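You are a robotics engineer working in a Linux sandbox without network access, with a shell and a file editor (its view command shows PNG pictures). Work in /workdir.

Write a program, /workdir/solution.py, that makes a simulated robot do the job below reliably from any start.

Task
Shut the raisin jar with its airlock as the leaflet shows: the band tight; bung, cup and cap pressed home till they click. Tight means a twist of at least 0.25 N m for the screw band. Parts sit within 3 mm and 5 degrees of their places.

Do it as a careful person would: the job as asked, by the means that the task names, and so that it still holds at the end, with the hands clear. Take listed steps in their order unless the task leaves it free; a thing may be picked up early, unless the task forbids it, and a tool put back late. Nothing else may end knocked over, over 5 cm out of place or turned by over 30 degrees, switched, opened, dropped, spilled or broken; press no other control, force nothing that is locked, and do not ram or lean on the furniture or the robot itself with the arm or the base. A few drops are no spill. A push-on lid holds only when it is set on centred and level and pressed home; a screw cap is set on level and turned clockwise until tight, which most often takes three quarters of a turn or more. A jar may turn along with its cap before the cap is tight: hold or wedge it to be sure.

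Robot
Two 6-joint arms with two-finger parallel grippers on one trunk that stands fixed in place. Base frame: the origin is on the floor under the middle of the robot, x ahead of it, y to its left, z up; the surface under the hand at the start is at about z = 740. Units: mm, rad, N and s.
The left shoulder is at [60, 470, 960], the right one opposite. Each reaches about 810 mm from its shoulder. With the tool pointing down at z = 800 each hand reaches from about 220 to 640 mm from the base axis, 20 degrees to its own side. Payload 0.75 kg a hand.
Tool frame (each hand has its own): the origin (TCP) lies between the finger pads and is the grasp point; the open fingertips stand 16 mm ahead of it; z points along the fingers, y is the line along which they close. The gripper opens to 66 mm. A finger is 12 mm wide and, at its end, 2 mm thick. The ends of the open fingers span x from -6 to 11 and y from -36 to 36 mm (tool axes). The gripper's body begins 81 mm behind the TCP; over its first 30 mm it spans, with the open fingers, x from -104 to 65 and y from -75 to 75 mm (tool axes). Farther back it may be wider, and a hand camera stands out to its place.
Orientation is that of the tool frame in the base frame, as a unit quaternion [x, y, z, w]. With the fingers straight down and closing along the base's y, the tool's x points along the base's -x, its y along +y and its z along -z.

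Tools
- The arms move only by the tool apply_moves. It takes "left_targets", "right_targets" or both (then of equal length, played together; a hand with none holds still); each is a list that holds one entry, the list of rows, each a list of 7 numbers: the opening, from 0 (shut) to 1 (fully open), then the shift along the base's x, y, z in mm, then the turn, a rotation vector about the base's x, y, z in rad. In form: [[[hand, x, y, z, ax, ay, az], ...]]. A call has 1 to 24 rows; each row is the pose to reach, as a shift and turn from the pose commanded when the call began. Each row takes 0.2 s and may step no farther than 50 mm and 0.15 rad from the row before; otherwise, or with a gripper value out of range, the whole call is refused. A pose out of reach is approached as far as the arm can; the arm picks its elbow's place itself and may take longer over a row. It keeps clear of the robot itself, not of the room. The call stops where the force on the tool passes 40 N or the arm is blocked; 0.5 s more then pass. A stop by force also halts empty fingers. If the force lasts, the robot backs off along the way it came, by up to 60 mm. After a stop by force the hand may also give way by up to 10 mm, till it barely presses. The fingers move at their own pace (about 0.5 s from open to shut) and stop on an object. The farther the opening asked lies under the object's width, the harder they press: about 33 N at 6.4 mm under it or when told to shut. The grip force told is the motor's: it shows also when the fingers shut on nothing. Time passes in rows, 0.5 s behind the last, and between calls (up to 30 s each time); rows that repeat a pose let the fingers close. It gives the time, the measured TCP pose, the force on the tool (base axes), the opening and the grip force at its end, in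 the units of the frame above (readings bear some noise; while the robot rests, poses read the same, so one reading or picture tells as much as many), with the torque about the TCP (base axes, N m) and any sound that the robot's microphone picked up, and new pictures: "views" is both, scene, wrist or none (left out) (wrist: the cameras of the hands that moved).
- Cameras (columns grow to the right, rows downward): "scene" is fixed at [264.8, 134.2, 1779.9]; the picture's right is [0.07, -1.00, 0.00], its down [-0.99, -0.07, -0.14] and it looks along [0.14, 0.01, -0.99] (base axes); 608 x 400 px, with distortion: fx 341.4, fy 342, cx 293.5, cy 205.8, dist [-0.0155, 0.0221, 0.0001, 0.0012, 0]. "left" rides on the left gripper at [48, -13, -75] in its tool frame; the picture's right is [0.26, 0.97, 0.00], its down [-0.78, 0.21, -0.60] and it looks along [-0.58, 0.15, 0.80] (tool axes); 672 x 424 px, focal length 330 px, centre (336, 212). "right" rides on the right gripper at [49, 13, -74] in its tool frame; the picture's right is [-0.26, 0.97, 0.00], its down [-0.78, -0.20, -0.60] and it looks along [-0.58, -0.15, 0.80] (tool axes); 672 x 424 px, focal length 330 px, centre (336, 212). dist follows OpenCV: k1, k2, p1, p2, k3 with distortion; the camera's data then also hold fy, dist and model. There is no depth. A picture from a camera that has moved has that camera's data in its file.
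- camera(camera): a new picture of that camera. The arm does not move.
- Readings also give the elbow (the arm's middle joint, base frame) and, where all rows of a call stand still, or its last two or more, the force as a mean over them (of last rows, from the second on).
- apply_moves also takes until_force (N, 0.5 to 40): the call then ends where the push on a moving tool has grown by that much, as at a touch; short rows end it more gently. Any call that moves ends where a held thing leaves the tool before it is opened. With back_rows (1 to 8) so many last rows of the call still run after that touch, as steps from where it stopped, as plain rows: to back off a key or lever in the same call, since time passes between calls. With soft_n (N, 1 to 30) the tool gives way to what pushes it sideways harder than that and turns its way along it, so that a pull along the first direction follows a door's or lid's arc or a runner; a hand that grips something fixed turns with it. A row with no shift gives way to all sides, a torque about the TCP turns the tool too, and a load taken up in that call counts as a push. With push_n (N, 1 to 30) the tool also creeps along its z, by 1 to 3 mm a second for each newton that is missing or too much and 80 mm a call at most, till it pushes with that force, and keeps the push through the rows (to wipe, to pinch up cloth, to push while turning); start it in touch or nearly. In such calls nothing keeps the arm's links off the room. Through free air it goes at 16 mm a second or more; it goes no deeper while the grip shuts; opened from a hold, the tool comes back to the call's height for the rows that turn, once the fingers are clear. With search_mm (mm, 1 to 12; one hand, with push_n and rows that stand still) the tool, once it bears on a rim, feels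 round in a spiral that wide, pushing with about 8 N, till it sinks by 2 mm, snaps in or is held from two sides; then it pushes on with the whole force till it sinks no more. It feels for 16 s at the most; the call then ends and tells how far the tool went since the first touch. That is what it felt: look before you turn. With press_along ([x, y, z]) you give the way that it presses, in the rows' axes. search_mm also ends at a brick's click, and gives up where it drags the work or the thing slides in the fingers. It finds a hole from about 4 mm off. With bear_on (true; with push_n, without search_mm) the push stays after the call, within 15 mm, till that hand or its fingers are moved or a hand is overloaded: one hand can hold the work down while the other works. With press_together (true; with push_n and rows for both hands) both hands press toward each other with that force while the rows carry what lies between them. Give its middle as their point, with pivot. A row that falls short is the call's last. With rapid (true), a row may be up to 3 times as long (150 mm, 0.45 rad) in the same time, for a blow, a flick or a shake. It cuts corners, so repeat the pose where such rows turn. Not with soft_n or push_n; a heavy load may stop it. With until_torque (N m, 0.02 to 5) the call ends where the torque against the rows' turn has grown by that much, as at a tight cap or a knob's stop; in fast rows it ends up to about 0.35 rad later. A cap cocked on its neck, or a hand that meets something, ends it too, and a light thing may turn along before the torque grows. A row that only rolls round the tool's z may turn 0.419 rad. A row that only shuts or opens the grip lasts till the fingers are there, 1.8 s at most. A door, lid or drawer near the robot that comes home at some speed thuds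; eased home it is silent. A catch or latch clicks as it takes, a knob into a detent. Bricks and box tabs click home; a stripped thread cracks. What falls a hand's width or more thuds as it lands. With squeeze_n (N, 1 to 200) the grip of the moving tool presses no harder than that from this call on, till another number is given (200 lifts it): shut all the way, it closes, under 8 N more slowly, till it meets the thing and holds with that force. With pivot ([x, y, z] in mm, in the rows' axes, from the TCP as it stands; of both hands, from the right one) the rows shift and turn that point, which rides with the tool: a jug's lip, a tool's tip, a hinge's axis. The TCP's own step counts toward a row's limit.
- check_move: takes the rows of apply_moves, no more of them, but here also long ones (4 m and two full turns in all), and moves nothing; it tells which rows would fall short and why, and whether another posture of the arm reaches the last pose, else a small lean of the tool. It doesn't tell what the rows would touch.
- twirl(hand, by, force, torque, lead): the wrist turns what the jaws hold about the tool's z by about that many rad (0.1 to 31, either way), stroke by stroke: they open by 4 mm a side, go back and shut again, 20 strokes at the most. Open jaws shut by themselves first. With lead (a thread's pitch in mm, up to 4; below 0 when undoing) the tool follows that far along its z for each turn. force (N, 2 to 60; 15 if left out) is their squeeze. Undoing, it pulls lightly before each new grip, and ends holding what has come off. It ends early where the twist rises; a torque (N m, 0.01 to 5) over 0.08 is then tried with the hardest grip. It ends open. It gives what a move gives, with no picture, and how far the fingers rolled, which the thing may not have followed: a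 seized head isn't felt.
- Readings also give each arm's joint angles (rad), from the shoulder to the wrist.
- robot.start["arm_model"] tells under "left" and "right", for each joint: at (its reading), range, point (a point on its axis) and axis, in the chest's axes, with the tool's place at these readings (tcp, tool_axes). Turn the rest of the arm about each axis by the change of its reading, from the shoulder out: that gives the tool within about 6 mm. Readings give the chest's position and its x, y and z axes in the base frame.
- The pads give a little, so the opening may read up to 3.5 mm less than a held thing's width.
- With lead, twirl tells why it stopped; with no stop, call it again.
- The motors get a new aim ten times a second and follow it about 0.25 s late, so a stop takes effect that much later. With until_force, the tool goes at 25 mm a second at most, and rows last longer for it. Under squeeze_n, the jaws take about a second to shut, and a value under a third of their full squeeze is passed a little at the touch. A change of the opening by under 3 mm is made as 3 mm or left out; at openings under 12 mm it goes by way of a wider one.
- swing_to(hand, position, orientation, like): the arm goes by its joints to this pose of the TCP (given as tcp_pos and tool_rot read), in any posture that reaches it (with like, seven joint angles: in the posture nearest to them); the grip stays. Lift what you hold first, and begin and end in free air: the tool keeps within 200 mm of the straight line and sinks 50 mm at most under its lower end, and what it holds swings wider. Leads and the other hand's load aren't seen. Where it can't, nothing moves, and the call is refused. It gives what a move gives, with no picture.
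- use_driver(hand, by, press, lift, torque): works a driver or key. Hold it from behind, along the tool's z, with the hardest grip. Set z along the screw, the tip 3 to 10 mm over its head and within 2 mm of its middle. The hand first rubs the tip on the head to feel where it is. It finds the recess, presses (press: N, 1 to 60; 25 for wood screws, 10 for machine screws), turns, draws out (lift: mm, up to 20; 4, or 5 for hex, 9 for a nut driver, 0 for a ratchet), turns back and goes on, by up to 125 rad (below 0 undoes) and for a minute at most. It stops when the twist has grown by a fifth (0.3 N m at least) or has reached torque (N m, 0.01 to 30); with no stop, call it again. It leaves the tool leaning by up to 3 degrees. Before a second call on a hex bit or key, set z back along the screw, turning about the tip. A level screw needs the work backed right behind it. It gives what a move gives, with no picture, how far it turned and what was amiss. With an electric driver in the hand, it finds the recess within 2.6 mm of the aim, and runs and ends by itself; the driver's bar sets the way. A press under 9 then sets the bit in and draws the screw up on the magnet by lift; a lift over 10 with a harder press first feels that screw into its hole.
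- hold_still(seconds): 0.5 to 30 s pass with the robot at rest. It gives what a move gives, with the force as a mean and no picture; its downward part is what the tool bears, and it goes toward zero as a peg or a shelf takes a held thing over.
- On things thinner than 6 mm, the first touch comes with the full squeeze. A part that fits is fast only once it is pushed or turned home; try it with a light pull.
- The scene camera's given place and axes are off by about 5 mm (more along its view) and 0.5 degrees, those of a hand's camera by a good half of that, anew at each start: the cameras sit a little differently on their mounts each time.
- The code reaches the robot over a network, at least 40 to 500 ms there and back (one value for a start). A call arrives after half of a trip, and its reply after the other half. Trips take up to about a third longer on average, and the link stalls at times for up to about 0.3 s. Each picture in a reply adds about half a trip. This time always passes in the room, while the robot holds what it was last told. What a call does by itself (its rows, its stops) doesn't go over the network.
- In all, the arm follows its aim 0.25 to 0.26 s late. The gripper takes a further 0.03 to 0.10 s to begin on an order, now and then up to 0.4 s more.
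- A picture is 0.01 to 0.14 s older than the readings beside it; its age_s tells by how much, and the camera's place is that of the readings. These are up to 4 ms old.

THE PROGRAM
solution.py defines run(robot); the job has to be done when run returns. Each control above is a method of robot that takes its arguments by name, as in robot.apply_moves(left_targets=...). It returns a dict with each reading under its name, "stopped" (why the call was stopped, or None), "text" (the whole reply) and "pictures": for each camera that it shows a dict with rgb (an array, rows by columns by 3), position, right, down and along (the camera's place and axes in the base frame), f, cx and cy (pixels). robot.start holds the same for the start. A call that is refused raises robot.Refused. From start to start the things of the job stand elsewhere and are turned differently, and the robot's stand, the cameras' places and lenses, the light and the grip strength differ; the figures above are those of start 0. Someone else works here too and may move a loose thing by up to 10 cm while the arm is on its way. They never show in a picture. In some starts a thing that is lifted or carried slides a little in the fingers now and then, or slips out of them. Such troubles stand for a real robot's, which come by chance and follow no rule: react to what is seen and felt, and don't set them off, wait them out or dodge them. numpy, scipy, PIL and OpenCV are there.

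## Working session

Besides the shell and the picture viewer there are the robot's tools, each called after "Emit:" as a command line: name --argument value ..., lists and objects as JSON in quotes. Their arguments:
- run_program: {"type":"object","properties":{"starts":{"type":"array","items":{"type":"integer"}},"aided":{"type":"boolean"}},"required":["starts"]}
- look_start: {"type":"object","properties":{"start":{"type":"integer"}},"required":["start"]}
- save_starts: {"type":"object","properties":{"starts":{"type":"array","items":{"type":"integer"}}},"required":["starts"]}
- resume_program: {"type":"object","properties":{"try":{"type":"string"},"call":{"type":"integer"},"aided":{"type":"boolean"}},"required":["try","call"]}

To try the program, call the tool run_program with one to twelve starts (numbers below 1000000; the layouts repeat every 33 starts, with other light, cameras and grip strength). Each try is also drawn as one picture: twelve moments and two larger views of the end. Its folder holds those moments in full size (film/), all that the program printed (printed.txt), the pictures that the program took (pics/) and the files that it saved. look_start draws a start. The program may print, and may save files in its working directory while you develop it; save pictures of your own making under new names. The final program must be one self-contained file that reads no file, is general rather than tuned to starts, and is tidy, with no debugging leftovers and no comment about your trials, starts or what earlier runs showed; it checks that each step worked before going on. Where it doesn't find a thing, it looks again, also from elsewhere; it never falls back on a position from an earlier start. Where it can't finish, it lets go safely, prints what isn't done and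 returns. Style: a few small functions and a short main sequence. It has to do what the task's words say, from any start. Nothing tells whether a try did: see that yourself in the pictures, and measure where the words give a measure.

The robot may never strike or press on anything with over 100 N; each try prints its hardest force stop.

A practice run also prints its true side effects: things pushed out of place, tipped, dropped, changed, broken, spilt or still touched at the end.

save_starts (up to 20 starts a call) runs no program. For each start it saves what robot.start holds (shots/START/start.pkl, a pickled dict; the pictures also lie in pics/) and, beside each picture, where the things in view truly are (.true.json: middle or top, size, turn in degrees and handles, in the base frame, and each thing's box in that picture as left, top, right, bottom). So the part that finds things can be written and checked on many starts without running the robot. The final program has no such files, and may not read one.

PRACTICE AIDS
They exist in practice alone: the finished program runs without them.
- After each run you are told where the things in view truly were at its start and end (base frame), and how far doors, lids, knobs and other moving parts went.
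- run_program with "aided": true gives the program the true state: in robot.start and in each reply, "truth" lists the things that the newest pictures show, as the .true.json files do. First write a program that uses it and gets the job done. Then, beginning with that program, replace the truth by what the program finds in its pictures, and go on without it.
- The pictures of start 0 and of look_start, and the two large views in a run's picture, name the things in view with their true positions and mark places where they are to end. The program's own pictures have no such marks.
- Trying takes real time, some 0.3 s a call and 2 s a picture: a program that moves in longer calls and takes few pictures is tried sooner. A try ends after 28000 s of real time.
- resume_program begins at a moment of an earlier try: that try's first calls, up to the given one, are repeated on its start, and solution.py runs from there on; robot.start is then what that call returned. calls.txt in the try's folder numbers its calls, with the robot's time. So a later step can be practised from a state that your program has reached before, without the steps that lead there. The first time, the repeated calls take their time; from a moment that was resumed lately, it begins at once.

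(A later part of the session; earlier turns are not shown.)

```bash
cd /workdir && ls && cat build.sh && wc -l src/*
```

```text
__pycache__
ba.py
ba2.py
ba3.py
build.sh
c1.py
c2.py
c3.py
c4.py
c5.py
c6.py
ed.py
ex1.py
ex2.py
ex3.py
ex4.py
ex5.py
fing.py
fing2.py
harness.py
kin.py
lay.py
lg.sh
lib0.py
off.py
old
pic.py
pics
refit.py
replay.py
runs
sheet.py
shots
show.py
solution.py
src
start0
t1.py
t10.py
t2.py
t3.py
t4.py
t5.py
t6.py
t7.py
t8.py
t9.py
tmp
views.py
vis.py
#!/bin/bash
# build.sh final | dev | resume RUN CALL
cd /workdir; cat src/[a-z]_*.py > tmp/clean.py; cp tmp/clean.py solution.py
[ "$1" = final ] && exit
[ -f src/zz.py ] && cat src/zz.py >> solution.py
R=None; [ "$1" = resume ] && R="('$2', $3)"
cat >> solution.py <<F


import sys; sys.path.insert(0, '/workdir')
import harness
_run = run
def run(robot): harness.drive(globals(), _run, robot, $R)
F
  146 src/a_motion.py
   24 src/b_parts.py
   52 src/c_view.py
   41 src/d_find.py
  122 src/e_fit.py
   59 src/f_hand.py
   66 src/g_plan.py
   69 src/h_bench.py
  155 src/i_grasp.py
  209 src/j_steps.py
  943 total
```

```bash
cd /workdir && cat src/a_motion.py src/b_parts.py src/c_view.py
```

```text
from collections import namedtuple
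from functools import cached_property, partial

import cv2
import numpy as np
from scipy.linalg import block_diag
from scipy.spatial import cKDTree
from scipy.spatial.transform import Rotation as Rot

UP = np.array([0., 0, 1])
TABLE = 740.
SHOULDER = {'left': np.array([60., 470, 960]), 'right': np.array([60., -470, 960])}
UPPER, FORE, HAND = np.hypot(60, 300), 300., 200.
JAWS = 66.


class Setback(Exception):
    """A step didn't work, and has to be begun again."""


def unit(v):
    v = np.asarray(v, float)
    return v / np.maximum(np.linalg.norm(v, axis=-1, keepdims=True), 1e-9)


def turn(vector):
    return Rot.from_rotvec(vector).as_matrix()


def rotvec(R):
    return Rot.from_matrix(R).as_rotvec()


def rz(a):
    c, s = np.cos(a), np.sin(a)
    return np.array([[c, -s, 0], [s, c, 0], [0, 0, 1]])


def ry(a):
    c, s = np.cos(a), np.sin(a)
    return np.array([[c, 0, s], [0, 1, 0], [-s, 0, c]])


def between(a, b):
    """The shortest rotation that takes direction a to direction b."""
    return turn(unit(np.cross(a, b)) * np.arccos(np.clip(a @ b, -1, 1)))


def tool_rot(heading, tilt=0.):
    """Fingers down, leaning out along the heading by tilt, with the camera behind them."""
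    return rz(heading) @ ry(np.pi - tilt)


def bearing(side, p):
    return np.arctan2(p[1] - SHOULDER[side][1], p[0] - SHOULDER[side][0])


def fk(side, q):
    fore = rz(q[0]) @ ry(q[1] + q[2])
    R = fore @ rz(q[3]) @ ry(q[4]) @ rz(q[5])
    return SHOULDER[side] + UPPER * (rz(q[0]) @ ry(q[1]))[:, 2] + FORE * fore[:, 2] + HAND * R[:, 2], R


def ik(side, p, R):
    w = p - HAND * R[:, 2] - SHOULDER[side]
    bend = np.arccos(np.clip((w @ w - UPPER ** 2 - FORE ** 2) / (2 * UPPER * FORE), -1, 1))
    waist = np.arctan2(w[1], w[0])
    lift = np.arctan2(np.hypot(w[0], w[1]), w[2]) - np.arctan2(FORE * np.sin(bend), UPPER + FORE * np.cos(bend))
    M = (rz(waist) @ ry(lift + bend)).T @ R
    s = 1 if M[0, 2] >= 0 else -1
    return np.array([waist, lift, bend, np.arctan2(s * M[1, 2], s * M[0, 2]),
                     s * np.arccos(np.clip(M[2, 2], -1, 1)), np.arctan2(s * M[2, 1], -s * M[2, 0])])


class Arm:
    """One arm. `pos` and `rot` are read from it, `aim` is the pose it was last told to take."""
    RUN_UP = np.array([.018, .038, .025, .022, -.022, .022])
    STIFFNESS = np.array([150e3, 216e3, 200e3, 60e3, 89e3, 20e3])

    def __init__(self, robot, side):
        self.robot, self.side, self.opening = robot, side, 1.
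        self.lag = np.array([-.005, .008, .006, -.003, .003, -.003])
        self.note(robot.start)
        self.aim, self.adrift, self.settled = (self.pos, self.rot), True, self.pos

    def note(self, reply):
        self.reply = reply
        self.pos = np.array(reply[self.side + '_tcp_pos'])
        self.rot = Rot.from_quat(reply[self.side + '_tool_rot']).as_matrix()
        self.width = reply[self.side + '_gripper_width']
        self.force = np.array(reply[self.side + '_force'])
        return reply

    def play(self, poses, **how):
        p0, R0 = self.aim
        rows = [[self.opening, *map(float, p - p0), *map(float, rotvec(R @ R0.T))] for p, R in poses]
        reply = self.note(self.robot.apply_moves(**{self.side + '_targets': [rows]}, **how))
        self.aim = (self.pos, self.rot) if reply['stopped'] else poses[-1]
        self.adrift = self.adrift or bool(reply['stopped'])
        return reply

    def follow(self, poses, step=40., **how):
        path = [self.aim]
        for p, R in poses:
            p0, R0 = path[-1]
            swing = rotvec(R @ R0.T)
            n = int(max(np.linalg.norm(p - p0) / step, np.linalg.norm(swing) / .14)) + 1
            path += [(p0 + (p - p0) * i / n, turn(swing * i / n) @ R0) for i in range(1, n + 1)]
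        for i in range(1, len(path), 24):
            reply = self.play(path[i:i + 24], **how)
            if reply['stopped'] and 'until_force' in how:
                break
            if reply['stopped']:
                raise Setback(f'the {self.side} arm was stopped on its way')
        return reply

    def shift(self, by, **how):
        return self.follow([(self.aim[0] + by, self.aim[1])], **how)

    def jaws(self, width, **how):
        self.opening = float(np.clip(width / JAWS, 0, 1))
        return self.play([self.aim], **how)

    def swing(self, p, R):
        like = np.array(self.reply[self.side + '_joint angles']).tolist()
        self.note(self.robot.swing_to(hand=self.side, position=p.tolist(), orientation=Rot.from_matrix(R).as_quat().tolist(), like=like))
        self.aim, self.adrift = (p, R), False

    def settle(self, p, R, within=.8, tries=3):
        """Come down to a pose with every joint running the same way each time, so that its friction cancels."""
        for _ in range(tries):
            q = ik(self.side, p, R) - self.lag
            if self.adrift:
                self.swing(*fk(self.side, q - self.RUN_UP))
            reply = self.follow([fk(self.side, q - share * self.RUN_UP) for share in (1, 1, .6, .3, .1, 0)])
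            self.lag = self.lag + (ik(self.side, self.pos, self.rot) - q - self.lag) * (.5 if np.linalg.norm(p - self.settled) < 25 else .9)
            self.settled = p
            if np.linalg.norm((p - self.pos) * [1, 1, .3]) < within:
                break
        return reply

    def pressing(self, p, R, force):
        """The aim with which the soft joints push with this force when the tool is held at p, R."""
        q = ik(self.side, p, R)
        levers = np.array([(fk(self.side, q + 1e-4 * e)[0] - fk(self.side, q)[0]) * 1e4 for e in np.eye(6)])
        return fk(self.side, q + levers @ force / self.STIFFNESS)


Pose = namedtuple('Pose', 'pos axis quality', defaults=(UP, 0.))
Shape = namedtuple('Shape', 'tubes rings domes', defaults=([], []))
Part = namedtuple('Part', 'radius height colour patches tubes seat', defaults=([], 0.))
PARTS = {
    'jar': Part(40, 100, (-.64, .02, .09), [(28, 80), (30, 40)]),
    'weight': Part(21, 23, (-.12, -.32, .12), [(8, 11), (16, 10)], [(0, 20.8, .5, 10.4), (0, 7.8, 11, 22.5)], 92),
    'seal': Part(27, 9, (-.29, .41, -.3), [(23, 8)], [(19.4, 22.1, .7, 6), (19.1, 26.7, 6, 9.3)], 112),
    'disc': Part(27, 14, (.18, -.08, .16), [(17, 9), (23, 8)], [(8.6, 18.5, .6, 6), (8, 26.9, 6.1, 9.1), (9.1, 13, 9.2, 21.1)], 115),
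    'band': Part(31, 21, (-.41, .06, -.36), [(25.5, 20), (27, 12)], [(28, 30.4, -.3, 18), (19.8, 30.1, 17.8, 21)], 106.5),
    'bung': Part(13, 19, (-.87, -.07, .17), [(8, 15), (5, 8)], [(4.3, 7.7, 1.2, 10.5), (5.5, 12.9, 10.7, 19.3)], 125.5),
    'cup': Part(38, 28, (.04, -.125, .2), [(9, 16)], [(0, 3.4, 1, 12), (0, 6.5, 12, 18), (0, 16, 25, 48), (13.5, 16, 48, 76)], 133),
    'bell': Part(10, 30, (-.28, -.66, .55), [(5, 24), (5, 10)], [(0, 9.6, .4, 29.5)], 165),
    'cap': Part(19.5, 12, (-.5, .78, .13), [(6, 11), (14, 9)], [(0, 19.2, .3, 11.8)], 200),
    'block': Part(24, 20, (-.5, .16, -.05), [(10, 20), (19, 12)], [(4.1, 23.9, .4, 20)])}
GLASS = [[(40.3, 40), (40.4, 84), (38, 90.5), (34.2, 98.3)], [(37.4, 40), (37.6, 83), (31, 96.5)]]


def jar_shape(mounted):
    """The jar with the parts that are on it."""
    tubes = [(ri, ro, lo + PARTS[n].seat, hi + PARTS[n].seat) for n in mounted if n not in ('weight', 'bell') for ri, ro, lo, hi in PARTS[n].tubes]
    mouth, raisins = [(23.2, 118, 1.9)], [(12.9, 92, np.pi), (15.8, 91.5, np.pi)]
    return Shape(tubes, [] if tubes else mouth if mounted else mouth + raisins, GLASS)


class View:
    """One picture and the camera that took it."""

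    def __init__(self, picture, shift=0.):
        self.rgb, self.f, self.mid = picture['rgb'], picture['f'], np.array([picture['cx'], picture['cy']]) - .5
        if 'dist' in picture:
            lens = [np.array([[self.f, 0, self.mid[0]], [0, fy, self.mid[1]], [0, 0, 1]]) for fy in (picture['fy'], self.f)]
            self.rgb = cv2.undistort(self.rgb, lens[0], np.array(picture['dist']), None, lens[1])
        self.axes = Rot.from_matrix([picture['right'], picture['down'], picture['along']]).as_matrix()
        self.eye = np.array(picture['position']) + shift
        self.log = cv2.GaussianBlur(np.log(self.rgb.astype(np.float32) + 20), (0, 0), .8)
        self.open = np.zeros(self.rgb.shape[:2], np.uint8)
        self.open[4:-4, 4:-4] = 1
        self.solids = []

    @cached_property
    def edge_maps(self):
        """How clear an edge lies at each open pixel, for twelve directions across it."""
        gx, gy = cv2.Sobel(self.log, -1, 1, 0, scale=1 / 8), cv2.Sobel(self.log, -1, 0, 1, scale=1 / 8)
        c, s = (cv2.GaussianBlur(g.sum(2), (0, 0), .8) for g in (gx * gx - gy * gy, 2 * gx * gy))
        e = np.sqrt(np.maximum([c * np.float32(np.cos(a)) + s * np.float32(np.sin(a)) for a in np.arange(12) * np.pi / 6], 0))
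        return e / (e + .03) * self.open

    def project(self, P):
        q = (P - self.eye) @ self.axes.T
        return q[..., :2] / np.maximum(q[..., 2:], 1) * self.f + self.mid

    def ray(self, pixel):
        return unit(np.r_[(pixel - self.mid) / self.f, 1] @ self.axes)

    def at(self, image, pixels):
        u = np.clip(np.rint(pixels), 0, np.array(image.shape[1::-1]) - 1).astype(int)
        return image[u[..., 1], u[..., 0]]

    def cover(self, P):
        hull = cv2.convexHull(np.int32(self.project(P)))
        cv2.fillConvexPoly(self.open, hull, 0)
        cv2.polylines(self.open, [hull], True, 0, 7)

    def tints(self):
        """Each pixel's brightness, redness and blueness against the table's."""
        pixels = self.project(table_grid((330, 620), (-200, 330), 6))
        seen = self.at(self.open, pixels) > 0
        d = self.log - np.median(self.at(self.log, pixels)[seen] if seen.sum() > 50 else self.log[self.open > 0], 0)
        return np.dstack([d.mean(2), d[..., 0] - d[..., 1], d[..., 2] - d[..., 1]])


def table_grid(xs, ys, step):
    x, y = np.meshgrid(np.arange(*xs, step), np.arange(*ys, step))
    return np.stack([x, y, np.full(x.shape, TABLE)], -1).reshape(-1, 3)
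```

```bash
cd /workdir && cat src/d_find.py src/e_fit.py src/f_hand.py
```

```text
def circle(r, z=0., n=16):
    a = np.linspace(0, 2 * np.pi, n, endpoint=False)
    return np.c_[r * np.cos(a), r * np.sin(a), np.full(n, z)]


def likeness(tints, colour):
    spread = np.r_[.25, .04 + .17 * np.abs(colour[1:]) + .05 * np.hypot(*colour[1:])]
    return np.exp(-.5 * (((tints - colour) / spread) ** 2).sum(2))


def bare(tints):
    """How much each pixel looks like the bare table, lit or in shade."""
    return likeness(np.dstack([tints[..., 0] / 2, tints[..., 1:]]), np.zeros(3))


def spot(view, name, places):
    """Which of these places on the table looks most like the part: (score, its middle's place, its stem's heading)."""
    part, tints = PARTS[name], view.tints()
    like, table = likeness(tints, np.array(part.colour)) * view.open, np.where(view.open, bare(tints), .5)
    places = places[view.at(view.open, view.project(places + UP * part.height / 2)) > 0]
    seen = lambda image, offsets: view.at(image, view.project(places[:, None] + offsets)).mean(1)
    inside = np.vstack([circle(r, z) for r, z in part.patches])
    if len(places) == 0:
        return 0., None, 0.
    places = places[np.argsort(-seen(like, inside))[:3000]]
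    best = 0., None, 0.
    for heading in np.radians(np.arange(0, 360, 12)) if name == 'cup' else [0.]:
        rings = [circle(part.radius + gap) for gap in (3.5, 8)]
        if name == 'cup':
            inside, rings = CUP_INSIDE @ rz(heading).T, [(CUP_AROUND * grow) @ rz(heading).T for grow in (1, 1.2)]
        behind = UP * part.height * (unit((places - view.eye) * [1, 1, 0]) @ unit(rings[0]).T > .1)[..., None]
        score = seen(like, inside) * (1 - seen(like, rings[0] + behind)) ** 2 * (.1 + seen(table, rings[1] + behind))
        if score.max() > best[0]:
            best = score.max(), places[score.argmax()], heading
    return best


CUP_INSIDE = np.array([(x, y, 16) for x in (-33, -22, -3, 8) for y in (-11, 0, 11)] + [(x, 0, 16) for x in (18, 23, 28, 33)])
CUP_AROUND = np.array([(x, s * y, 0) for x, y in ((-42, 5), (-42, 13), (-33, 20), (-18, 20), (-3, 20), (11, 20), (24, 13), (33, 10), (43, 3)) for s in (-1, 1)])


def hidden(P, eye, tubes, pose, grow=-.15):
    """Which points the tubes hide from the eye."""
    z0, dz = (eye - pose.pos) @ pose.axis, (P - eye) @ pose.axis + 1e-9
    a, d = eye - pose.pos - z0 * pose.axis, P - eye - dz[:, None] * pose.axis
    nearest, out = -(d @ a) / ((d * d).sum(1) + 1e-9), np.zeros(len(P), bool)
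    radius = lambda t: np.linalg.norm(a + d * t[:, None], axis=1)
    for inner, outer, low, high in tubes:
        t0, t1 = np.sort([(low - grow - z0) / dz, (high + grow - z0) / dz], 0)
        t0, t1 = np.maximum(t0, 0), np.minimum(t1, 1)
        out |= (t0 < t1) & (radius(np.clip(nearest, t0, t1)) < outer + grow) & (np.maximum(radius(t0), radius(t1)) > inner - grow)
    return out


def outline(view, shape, pose, gap=1.6):
    """The points of a round thing's edges that the camera sees, and the edges' directions there."""
    height = (view.eye - pose.pos) @ pose.axis
    near = view.eye - pose.pos - height * pose.axis
    distance, near = np.linalg.norm(near), unit(near)
    across, P, T = np.cross(pose.axis, near), [], []

    def add(r, z, a, upright=False):
        r, z, a = (v[:, None] for v in np.broadcast_arrays(r, z, a))
        P.append(pose.pos + z * pose.axis + r * (np.cos(a) * near + np.sin(a) * across))
        T.append(pose.axis + 0 * a if upright else np.cos(a) * across - np.sin(a) * near)

    for r, z, span in shape.rings + [(r, z, np.pi) for ri, ro, lo, hi in shape.tubes for r, z in ((ro, hi), (ro, lo), (ri, hi))]:
        add(r, z, np.linspace(-span, span, int(2 * span * r / gap), endpoint=False))
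    for r, lo, hi in [tube[1:] for tube in shape.tubes] + [(*dome[0], dome[1][1]) for dome in shape.domes]:
        for side in (1, -1) if distance > 1.2 * r else ():
            add(r, np.arange(lo + gap, hi - gap / 2, 1.5 * gap), side * np.arccos(r / distance), True)
    for dome in map(np.array, shape.domes):
        a = np.linspace(-np.pi, np.pi, int(240 / gap))
        i = ((dome[:, :1] - distance * np.cos(a)) / (height - dome[:, 1:])).argmax(0)
        add(*dome[i[i > 0]].T, a[i > 0])
    P, T = np.vstack(P), np.vstack(T)
    keep = ~hidden(P, view.eye, shape.tubes, pose) & (view.at(view.open, view.project(P)) > 0)
    for tubes, other in view.solids:
        keep &= ~hidden(P, view.eye, tubes, other, 1.)
    return P[keep], T[keep]


def normals(view, P, T):
    u = view.project(P)
    return u, unit(view.project(P + .05 * T) - u) @ [[0, 1], [-1, 0]]


def lattice(steps, spread):
    """The points of a lattice with these steps (rows) that lie within twice the spread (rows), and how far out each lies."""
    n = (2 * np.linalg.norm(spread @ np.linalg.inv(steps), axis=0)).astype(int)
    points = np.stack(np.meshgrid(*(np.arange(-k, k + 1) for k in n)), -1).reshape(-1, 3) @ steps
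    out = ((points @ np.linalg.inv(spread)) ** 2).sum(1) / 4
    return points[out <= 1], out[out <= 1]


def search(view, P, T, guess, shifts, tilts):
    """The few poses near the guess that lay its edge points best on the picture's edges."""
    n, middle = normals(view, P, T)[1], P.mean(0)
    maps, (rows, columns) = view.edge_maps.ravel(), view.open.shape
    way = np.rint(np.arctan2(n[:, 1], n[:, 0]) * 12 / np.pi).astype(np.int32) % 12
    step = 2 * np.linalg.norm(middle - view.eye) / view.f
    shifts, far = lattice(np.diag([step, step, 4 * step]) @ between(UP, unit(view.eye - middle)).T, shifts)
    tilts, steep = lattice(np.diag([.035, .035, 9]) @ between(UP, guess.axis).T, tilts)
    moved, scores = np.float32(shifts @ view.axes.T).T[..., None], []
    for tilt, cost in zip(tilts, steep):
        x, y, z = np.float32((middle + (P - middle) @ turn(tilt).T - view.eye) @ view.axes.T).T[:, None] + moved
        u, v = (np.clip(w * view.f / z + float(mid + .5), 0, size - 1).astype(np.int32) for w, mid, size in zip((x, y), view.mid, (columns, rows)))
        scores.append(maps[(way * rows + v) * columns + u].mean(1) - .015 * (far + cost))
    scores, poses = np.array(scores), []
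    while len(poses) < 6 and scores.max() > 0:
        i, j = np.unravel_index(scores.argmax(), scores.shape)
        poses.append(Pose(middle + shifts[j] + turn(tilts[i]) @ (guess.pos - middle), turn(tilts[i]) @ guess.axis))
        scores[np.ix_(np.linalg.norm(tilts - tilts[i], axis=1) < .055, np.linalg.norm(shifts - shifts[j], axis=1) < 3.5)] = 0
    return poses


def nearest_edge(view, u, n, reach):
    """How far along each normal the nearest clear edge lies, and how clear it is."""
    along = np.arange(-2 * reach - 1, 2 * reach + 1.1, .5)
    at = np.float32(u[:, None] + n[:, None] * along[:, None])
    colours = cv2.remap(view.log, at[..., 0], at[..., 1], cv2.INTER_LINEAR, borderMode=cv2.BORDER_REPLICATE)
    e, along = np.linalg.norm(colours[:, 2:] - colours[:, :-2], axis=2), along[2:-2]
    a, b, c = e[:, :-2], e[:, 1:-1], e[:, 2:]
    i = (((b >= a) & (b >= c)) * b / (b + .05) * np.exp(-.5 * (along / reach) ** 2)).argmax(1)
    a, b, c = (v[np.arange(len(u)), i] for v in (a, b, c))
    return along[i] + .25 * np.clip((a - c) / (a - 2 * b + c - 1e-9), -1, 1), b * b / (b * b + .03 ** 2)


def refine(view, edges, pose, guess, lever, prior):
    """Draw the edges onto the picture's. The pose's quality is the share that fits, less what it strays from the guess."""
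    for window in (3, 2.5, 2, 2, 1.5, 1.5, 1.2, 1.2):
        P, T = edges(pose)
        if len(P) < 15:
            return guess._replace(quality=0.)
        (u, n), middle = normals(view, P, T), pose.pos + lever * pose.axis
        d, clear = nearest_edge(view, u, n, window)
        moves = [*np.eye(3), *(np.cross(e, P - middle) for e in np.eye(3))]
        J = np.array([((view.project(P + 1e-3 * m) - u) * n).sum(1) * 1e3 for m in moves]).T
        back, x = np.r_[guess.pos + lever * guess.axis - middle, np.cross(pose.axis, guess.axis)], np.zeros(6)
        for _ in range(4):
            w = clear * view.at(view.open, u) / (1 + ((d - J @ x) * 2.5 / window) ** 2) ** 2
            x = np.linalg.solve(J.T @ (J * w[:, None]) + prior, J.T @ (w * d) + prior @ back)
        axis = turn(x[3:]) @ pose.axis
        pose = Pose(middle + x[:3] - lever * axis, axis, (w.sum() - .15 * back @ prior @ back) / max(len(P), 55))
    return pose


def align(view, edges, guess, off, lean, frame=np.eye(3)):
    """Fit a thing's edges(pose) to the picture. The guess is good to `off` mm along and `lean` rad about the frame's axes."""
    P, T = edges(guess)
    if len(P) < 15:
        return guess._replace(quality=0.)
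    shifts, tilts = (frame * off).T, (frame * lean).T
    prior = 7 * np.linalg.inv(block_diag(shifts.T @ shifts, tilts.T @ tilts))
    starts = search(view, P[::len(P) // 130 + 1], T[::len(P) // 130 + 1], guess, shifts, tilts)
    lever = (P.mean(0) - guess.pos) @ guess.axis
    return max((refine(view, edges, pose, guess, lever, prior) for pose in starts + [guess]), key=lambda pose: pose.quality)


def fit(view, shape, guess, off, lean, frame=np.eye(3)):
    return align(view, lambda pose: outline(view, shape, pose), guess, off, lean, frame)


FINGER = np.array([[7.5, 0, 16], [-2.2, 0, 16], [7.5, 2.6, 16], [-28.9, 7.3, -60], [23.3, 34.2, -60], [23.3, 7.3, -60], [-28.9, 34.2, -60]])


class Hand(Arm):
    """An arm with its camera. `up` is where the true vertical lies in its readings."""

    def __init__(self, robot, side):
        super().__init__(robot, side)
        view = View(robot.start['pictures'][side])
        self.mount = self.rot.T @ (view.eye - self.pos), view.axes @ self.rot
        self.askew, self.plumb, self.floor, self.held = np.zeros(3), UP, TABLE, None

    def up_at(self, p):
        return rz(bearing(self.side, p)) @ self.plumb

    @property
    def up(self):
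        return self.up_at(self.pos)

    def learn(self, pose, trust=.8):
        """Take note of the vertical and the table's height from a thing that stands on it."""
        self.plumb = unit(trust * rz(-bearing(self.side, self.pos)) @ pose.axis + (1 - trust) * self.plumb)
        self.floor += trust * (pose.pos[2] - self.floor)

    def expect(self, place, height=0.):
        """How a thing that stands at this place on the table will show in the readings."""
        up = self.up_at(place)
        return Pose(np.r_[place[:2], self.floor] + height * (UP - up), up)

    def fingers(self):
        return [((FINGER + [0, self.width / 2, 0]) * [1, s, 1]) @ self.rot.T + self.pos for s in (1, -1)]

    def look(self, fingers=False):
        view = View(self.robot.camera(camera=self.side)['pictures'][self.side])
        self.rot = view.axes.T @ self.mount[1]
        self.pos = view.eye - self.rot @ self.mount[0]
        view.eye = view.eye + self.rot @ self.askew
        for finger in [] if fingers else self.fingers():
            view.cover(finger)
        return view

    def calibrate(self):
        """See from the fingers' edges how far the camera sits off its given place."""
        view = self.look(fingers=True)
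        lines = [(f[a], f[b], t) for f in self.fingers() for a, b, ts in (
            (0, 1, np.linspace(.2, .8, 10)), (1, 3, np.linspace(.03, .675, 30)), (2, 4, np.linspace(.025, .3, 20))) for t in ts]
        P, T = np.array([a + (b - a) * t for a, b, t in lines]), unit([b - a for a, b, t in lines])
        found = align(view, lambda pose: (P + pose.pos - self.pos, T), Pose(self.pos), 6, 1e-5)
        if found.quality > .4:
            self.askew = self.askew + self.rot.T @ (self.pos - found.pos)
        return found.quality > .4

    def local(self, pose):
        return pose._replace(pos=self.rot.T @ (pose.pos - self.pos), axis=self.rot.T @ pose.axis)

    def world(self, pose):
        return pose._replace(pos=self.pos + self.rot @ pose.pos, axis=self.rot @ pose.axis)
```

```bash
cd /workdir && cat src/g_plan.py src/h_bench.py src/i_grasp.py
```

```text
def box(x0, x1, y0, y1, z0, z1):
    axes = [np.linspace(a, b, int((b - a) / 16) + 2) for a, b in ((x0, x1), (y0, y1), (z0, z1))]
    P = np.stack(np.meshgrid(*axes), -1).reshape(-1, 3)
    return P[((P == P.min(0)) | (P == P.max(0))).any(1)]


BODY = np.vstack([box(-35, 35, -75, 75, -125, -76), box(-104, -35, -35, 35, -125, -80),
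                  box(35, 70, -36, 36, -125, -68), box(-40, 40, -40, 40, -240, -125)])
FINGER_HULL = np.array([(x, y, z) for z, back, front, out in (
    (16, -2, 8, 2.6), (8, -5, 9, 6), (0, -8, 11, 9.3), (-10, -11, 13, 13.5), (-21, -15, 16, 18),
    (-41, -23, 34, 30), (-58, -25, 34, 36), (-76, -25, 34, 42)) for x in (back, (back + front) / 2, front) for y in (0, out)])


def reachable(side, p, R):
    q = ik(side, p, R)
    return q[2] > .42 and q[1] < 1.4 and abs(q[3]) < 1.45 and .2 < abs(q[4]) < 1.75 and abs(q[5]) < 2.9


def clearance(side, p, R, width, posts):
    """The least gap between the arm and the upright posts (x, y, radius, top), the table, or a leaflet leaning behind."""
    q = ik(side, p, R)
    elbow, wrist = SHOULDER[side] + UPPER * (rz(q[0]) @ ry(q[1]))[:, 2], p - HAND * R[:, 2]
    finger, body = FINGER_HULL + [0, width / 2, 0], BODY @ R.T + p
    P = np.vstack([finger @ R.T + p, (finger * [1, -1, 1]) @ R.T + p, body, np.linspace(wrist, elbow, 12)])
    aside = np.hypot(P[:, :1] - posts[:, 0], P[:, 1:2] - posts[:, 1]) - posts[:, 2]
    gaps = np.maximum(aside, P[:, 2:] - posts[:, 3]).min(1)
    gaps[-12:] -= 45
    behind = max(580, p[0] + 25) + .72 * (body[:, 2] - TABLE) - body[:, 0]
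    return min(gaps.min(), body[:, 2].min() - TABLE, behind.min() + 10)


def pose_cost(side, p, R, width, posts):
    """How awkward this tool pose is; infinite where it or the way down to it is out of reach or blocked."""
    if not (reachable(side, p, R) and reachable(side, p + UP * 50, R)):
        return np.inf
    gap, q = clearance(side, p, R, width, posts), ik(side, p, R)
    return max(0, 16 - gap) ** 2 * .05 + .3 * abs(q[5]) + .5 * abs(q[3]) + 3 * max(0, .6 - q[2]) if gap > 3 else np.inf


def raised(side, p, R, z):
    """The pose over p at height z or more, leaning outward as far as the arm's reach asks."""
    p = np.r_[p[:2], max(z, p[2])]
    across = rz(bearing(side, p))[:, 1]
    for lean in np.arange(0, 1.3, .05):
        leaning = turn(-lean * across) @ R
        if ik(side, p, leaning)[2] > .4:
            break
    return p, leaning


def sweep(side, a, b):
    """Poses from a to b with the joints turning evenly."""
    qa, qb = ik(side, *a), ik(side, *b)
    n = int(np.max(abs(qb - qa) / [.06, .06, .1, .13, .13, .13])) + 1
    return [fk(side, q) for q in np.linspace(qa, qb, n + 1)]


def travel(hand, p, R, posts):
    """Go to a pose by the lowest way that passes well over everything."""
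    for z in np.arange(TABLE + 70, 1100, 25):
        path = sweep(hand.side, raised(hand.side, *hand.aim, z), raised(hand.side, p, R, z))
        if all(clearance(hand.side, *pose, JAWS, posts) > 55 for pose in path):
            break
    hand.follow(path + [(p + UP * 15, R)])


def lying(name, place, heading, up=UP):
    """The pose of a part that rests at this place on the table."""
    stem = unit(np.cross(rz(heading)[:, 1], up))
    return Pose(place + 38 * stem + 16 * up, -stem) if name == 'cup' else Pose(place, up)


def centre(name, pose):
    return np.r_[(pose.pos + 38 * pose.axis * (name == 'cup'))[:2], TABLE]


class Bench:
    """What is known of the table: where things lie, what is on the jar, and where the top is bare."""
    PLACES = table_grid((170, 760), (-400, 420), 3)

    def __init__(self, robot):
        self.robot, self.hands = robot, [Hand(robot, side) for side in SHOULDER]
        self.things, self.mounted, self.decoys = {}, [], []
        for hand in self.hands:
            hand.swing(*self.rest(hand))
            hand.parked = True
            hand.calibrate()

    def rest(self, hand):
        s = np.sign(SHOULDER[hand.side][1])
        return np.array([300., 560 * s, 1040]), tool_rot(.3 * s, .3)

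    def park(self):
        for hand in self.hands:
            if not hand.parked:
                travel(hand, *self.rest(hand), self.posts())
                hand.swing(*self.rest(hand))
                hand.parked = True

    def survey(self):
        """With the arms out of the way, find everything that is still on the table."""
        self.park()
        view = View(self.robot.camera(camera='scene')['pictures']['scene'])
        self.cells = table_grid((130, 800), (-450, 470), 8)
        pixels = view.project(self.cells)
        self.bare = view.at(bare(view.tints()) * view.open, pixels) > .2
        for name in PARTS:
            if name not in self.mounted and not (name == 'jar' and self.mounted):
                score, place, heading = spot(view, name, self.PLACES)
                self.things[name] = lying(name, place, heading)._replace(quality=score)

    def posts(self, but=None):
        """What stands in the way, as upright posts (x, y, radius, top)."""
        rows = []
        for name, pose in self.things.items():
            if name == 'jar':
                top = max([118] + [PARTS[n].seat + PARTS[n].tubes[-1][3] for n in self.mounted])
                tiers = [(0, 41, 98), (0, 31, min(top, 133)), (0, 20, top)]
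            else:
                tiers = [(z, 17, 32) for z in (8, 34, 60)] if name == 'cup' else [(0, PARTS[name].radius, PARTS[name].tubes[-1][3])]
            if name != but and name not in self.mounted:
                rows += [[*(pose.pos + z * pose.axis)[:2], r, TABLE + h] for z, r, h in tiers]
        if but:
            gap = np.linalg.norm(self.cells - centre(but, self.things[but]), axis=1) - PARTS[but].radius
            rows += [[x, y, 3, TABLE + 18] for x, y, _ in self.cells[~self.bare & (gap > 22) & (gap < 50)]]
        return np.array(rows + [[0, 0, 1, 0]])

    def vacant(self, places, radius, ignore=()):
        """Which places have bare table all round, but for the things named."""
        taken = ~self.bare
        for name in ignore:
            taken &= np.linalg.norm(self.cells - centre(name, self.things[name]), axis=1) > PARTS[name].radius + .4 * PARTS[name].height + 8
        return cKDTree(self.cells[taken]).query(places)[0] > radius


Grip = namedtuple('Grip', 'height width opening release squeeze point', defaults=((2, 0, 14),))
GRIPS = {'jar': Grip(111, 53.3, 66, 66, 200), 'weight': Grip(16, 14.6, 40, 24, 20), 'seal': Grip(4.5, 7.6, 24, 15, 15, (2, -23, 14)),
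         'disc': Grip(14, 24.9, 46, 40, 20), 'band': Grip(9, 60.2, 66, 66, 200, (0, 0, 14)), 'bung': Grip(14, 24.7, 46, 40, 200),
         'cup': Grip(44, 31, 54, 46, 200, (2, 0, 9)), 'bell': Grip(23, 18.5, 40, 26, 15), 'cap': Grip(5, 37.5, 60, 54, 200),
         'block': Grip(9, 47, 66, 62, 20)}
Grasp = namedtuple('Grasp', 'hand rot')
SPINS = np.radians(np.arange(0, 360, 15))


def shape_of(bench, name):
    return jar_shape(bench.mounted) if name == 'jar' else Shape(PARTS[name].tubes)


def grip_at(hand, name, pose, R):
    """Where the TCP has to be to grip the part with the tool turned so."""
    grip = GRIPS[name]
    return pose.pos + grip.height * pose.axis - R @ (grip.point * np.array([1, 1 if hand.side == 'left' else -1, 1]))


def grasps(bench, name, steepest):
    """The ways to take a part off the table, the easiest first, each with the part's pose in the tool's frame."""
    pose, posts, found = bench.things[name], bench.posts(name), []
    for tilt in np.radians([0, 8, 16, 24, 32, 39, 45, -8, -16, -24]):
        if name == 'cup':
            turns = [(roll, turn(roll * pose.axis) @ tool_rot(np.arctan2(-pose.axis[1], -pose.axis[0]), tilt)) for roll in np.arange(-3, 4) * .17]
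        else:
            turns = [(0, tool_rot(spin, tilt)) for spin in SPINS]
        for hand in bench.hands if tilt <= steepest else ():
            for roll, R in turns:
                p = grip_at(hand, name, pose, R)
                cost = pose_cost(hand.side, p, R, GRIPS[name].opening, posts) + 6 * abs(tilt) * (1 + (tilt < 0)) + 8 * abs(roll)
                cost += .008 * np.linalg.norm(bench.things['jar'].pos - SHOULDER[hand.side])
                if cost < np.inf:
                    found.append((cost, Grasp(hand, R), Pose(R.T @ (pose.pos - p), R.T @ pose.axis)))
    return [each[1:] for each in sorted(found, key=lambda each: each[0])]


def best_spin(hand, held, R, target, width, posts):
    """The tool's best turn about the vertical for bringing the held part to the target, or None."""
    turns = [rz(spin) @ R for spin in SPINS]
    costs = [pose_cost(hand.side, target - R @ held.pos, R, width, posts) for R in turns]
    return turns[np.argmin(costs)] if min(costs) < np.inf else None


def upright(hand, name, held, R, bench):
    """The tool's turn that stands the held part upright over the jar, or None."""
    seat = bench.things['jar'].pos + UP * (PARTS[name].seat + (15 if name in ('weight', 'bell') else 0))
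    return best_spin(hand, held, between(R @ held.axis, UP) @ R, seat, GRIPS[name].release, bench.posts('jar'))


def sight(bench, hand, name):
    """The part's pose as the hand's camera sees it near its known place."""
    view, known = hand.look(), bench.things[name]
    guesses, lean = [hand.expect(centre(name, known), PARTS[name].height)], .055 if PARTS[name].radius > 19 else .03
    if name == 'cup':
        heading, lean = np.arctan2(known.axis[1], known.axis[0]), (.03, .03, .06)
        guesses = [lying(name, guesses[0].pos, heading + flip + off, hand.up) for flip in (0, np.pi) for off in (-.2, 0, .2)]
    pose = max((fit(view, shape_of(bench, name), guess, (15, 15, 7), lean) for guess in guesses), key=lambda pose: pose.quality)
    if pose.quality < .22:
        raise Setback(f'the {name} is not where it was')
    if name != 'cup' and PARTS[name].radius > 19:
        hand.learn(pose)
    return pose


def check(hand, name, shape, pose, off):
    """See a thing again that was seen a moment ago."""
    pose = fit(hand.look(), shape, pose, off, .02)
    if pose.quality < .16:
        raise Setback(f'the {name} is no longer there')
    return pose


def reach_for(bench, hand, name, pose, R):
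    """Bring the open fingers round the part, and give its pose as last seen."""
    shape, clear = shape_of(bench, name), 12 if name not in ('band', 'cup') else 24
    for _ in range(3):
        hand.settle(grip_at(hand, name, pose, R) + clear * hand.up, R, 1.2, 2)
        pose = check(hand, name, shape, pose, 4)
        error = grip_at(hand, name, pose, hand.rot) - hand.pos
        if np.linalg.norm(np.cross(error, hand.up)) < 1.8:
            break
    if hand.shift(error, step=4, until_force=12)['stopped']:
        raise Setback(f'the fingers met something by the {name}')
    return check(hand, name, shape, pose, 1.5)


def grip(hand, name, pose):
    """Shut the fingers on the part. They centre it and square it up between them."""
    held = hand.local(pose)
    hand.jaws(0, squeeze_n=GRIPS[name].squeeze)
    if abs(hand.width - GRIPS[name].width) > 3.5:
        hand.jaws(GRIPS[name].opening)
        raise Setback(f'the fingers missed the {name}')
    middle, axis = held.pos + GRIPS[name].height * held.axis, unit(held.axis * [1, 0, 1])
    middle[1] = GRIPS[name].point[1] * (1 if hand.side == 'left' else -1)
    hand.held = name, Pose(middle - GRIPS[name].height * axis, axis)


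def pick(bench, name, grasp):
    """Take hold of a part that is on the table."""
    hand, known = grasp.hand, bench.things[name]
    hand.parked = False
    hand.jaws(GRIPS[name].opening)
    R = between(UP, hand.up_at(known.pos)) @ grasp.rot
    over = grip_at(hand, name, known, R) + UP * 15 - R[:, 2] * 35
    travel(hand, over, R, bench.posts())
    hand.settle(over, R, 3, 1)
    pose = sight(bench, hand, name)
    if name == 'cup':
        if pose.axis @ known.axis < .9:
            bench.things[name] = known._replace(pos=known.pos + 38 * (known.axis - pose.axis), axis=pose.axis)
            raise Setback('the cup lies another way')
        R = between(known.axis, pose.axis) @ grasp.rot
    grip(hand, name, reach_for(bench, hand, name, pose, R))


def lower(hand, depth):
    """Go straight down by so much, or till the hand meets something."""
    return hand.shift(-hand.up * depth, step=3, until_force=5)


def let_go(hand, name):
    hand.jaws(GRIPS[name].release)
    hand.held = None
    hand.shift(hand.up * 60, step=12)


def carry(bench, hand, R, target):
    """Lift the held part and bring it to the target, turned so."""
    name, held = hand.held
    hand.shift(hand.up * 45, step=15)
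    travel(hand, target - R @ held.pos, R, bench.posts(name))
    hand.settle(target - R @ held.pos, R, 3, 1)
    if abs(hand.width - GRIPS[name].width) > 3.5:
        hand.held = None
        raise Setback(f'the {name} slipped out of the fingers')


def set_aside(bench, name, places):
    """Move a part to the first of these places that is free and in reach."""
    pose = bench.things[name]
    places = places[bench.vacant(places, PARTS[name].radius + 30, [name])]
    for place in places[:60]:
        for grasp, held in grasps(bench, name, 1)[:12]:
            target = place + UP * (pose.pos[2] - TABLE)
            R = best_spin(grasp.hand, held, grasp.rot, target, GRIPS[name].release, bench.posts(name))
            if R is not None:
                pick(bench, name, grasp)
                carry(bench, grasp.hand, R, target + UP * 25)
                lower(grasp.hand, 50)
                return let_go(grasp.hand, name)
    raise Setback(f'there is no room for the {name}')
```

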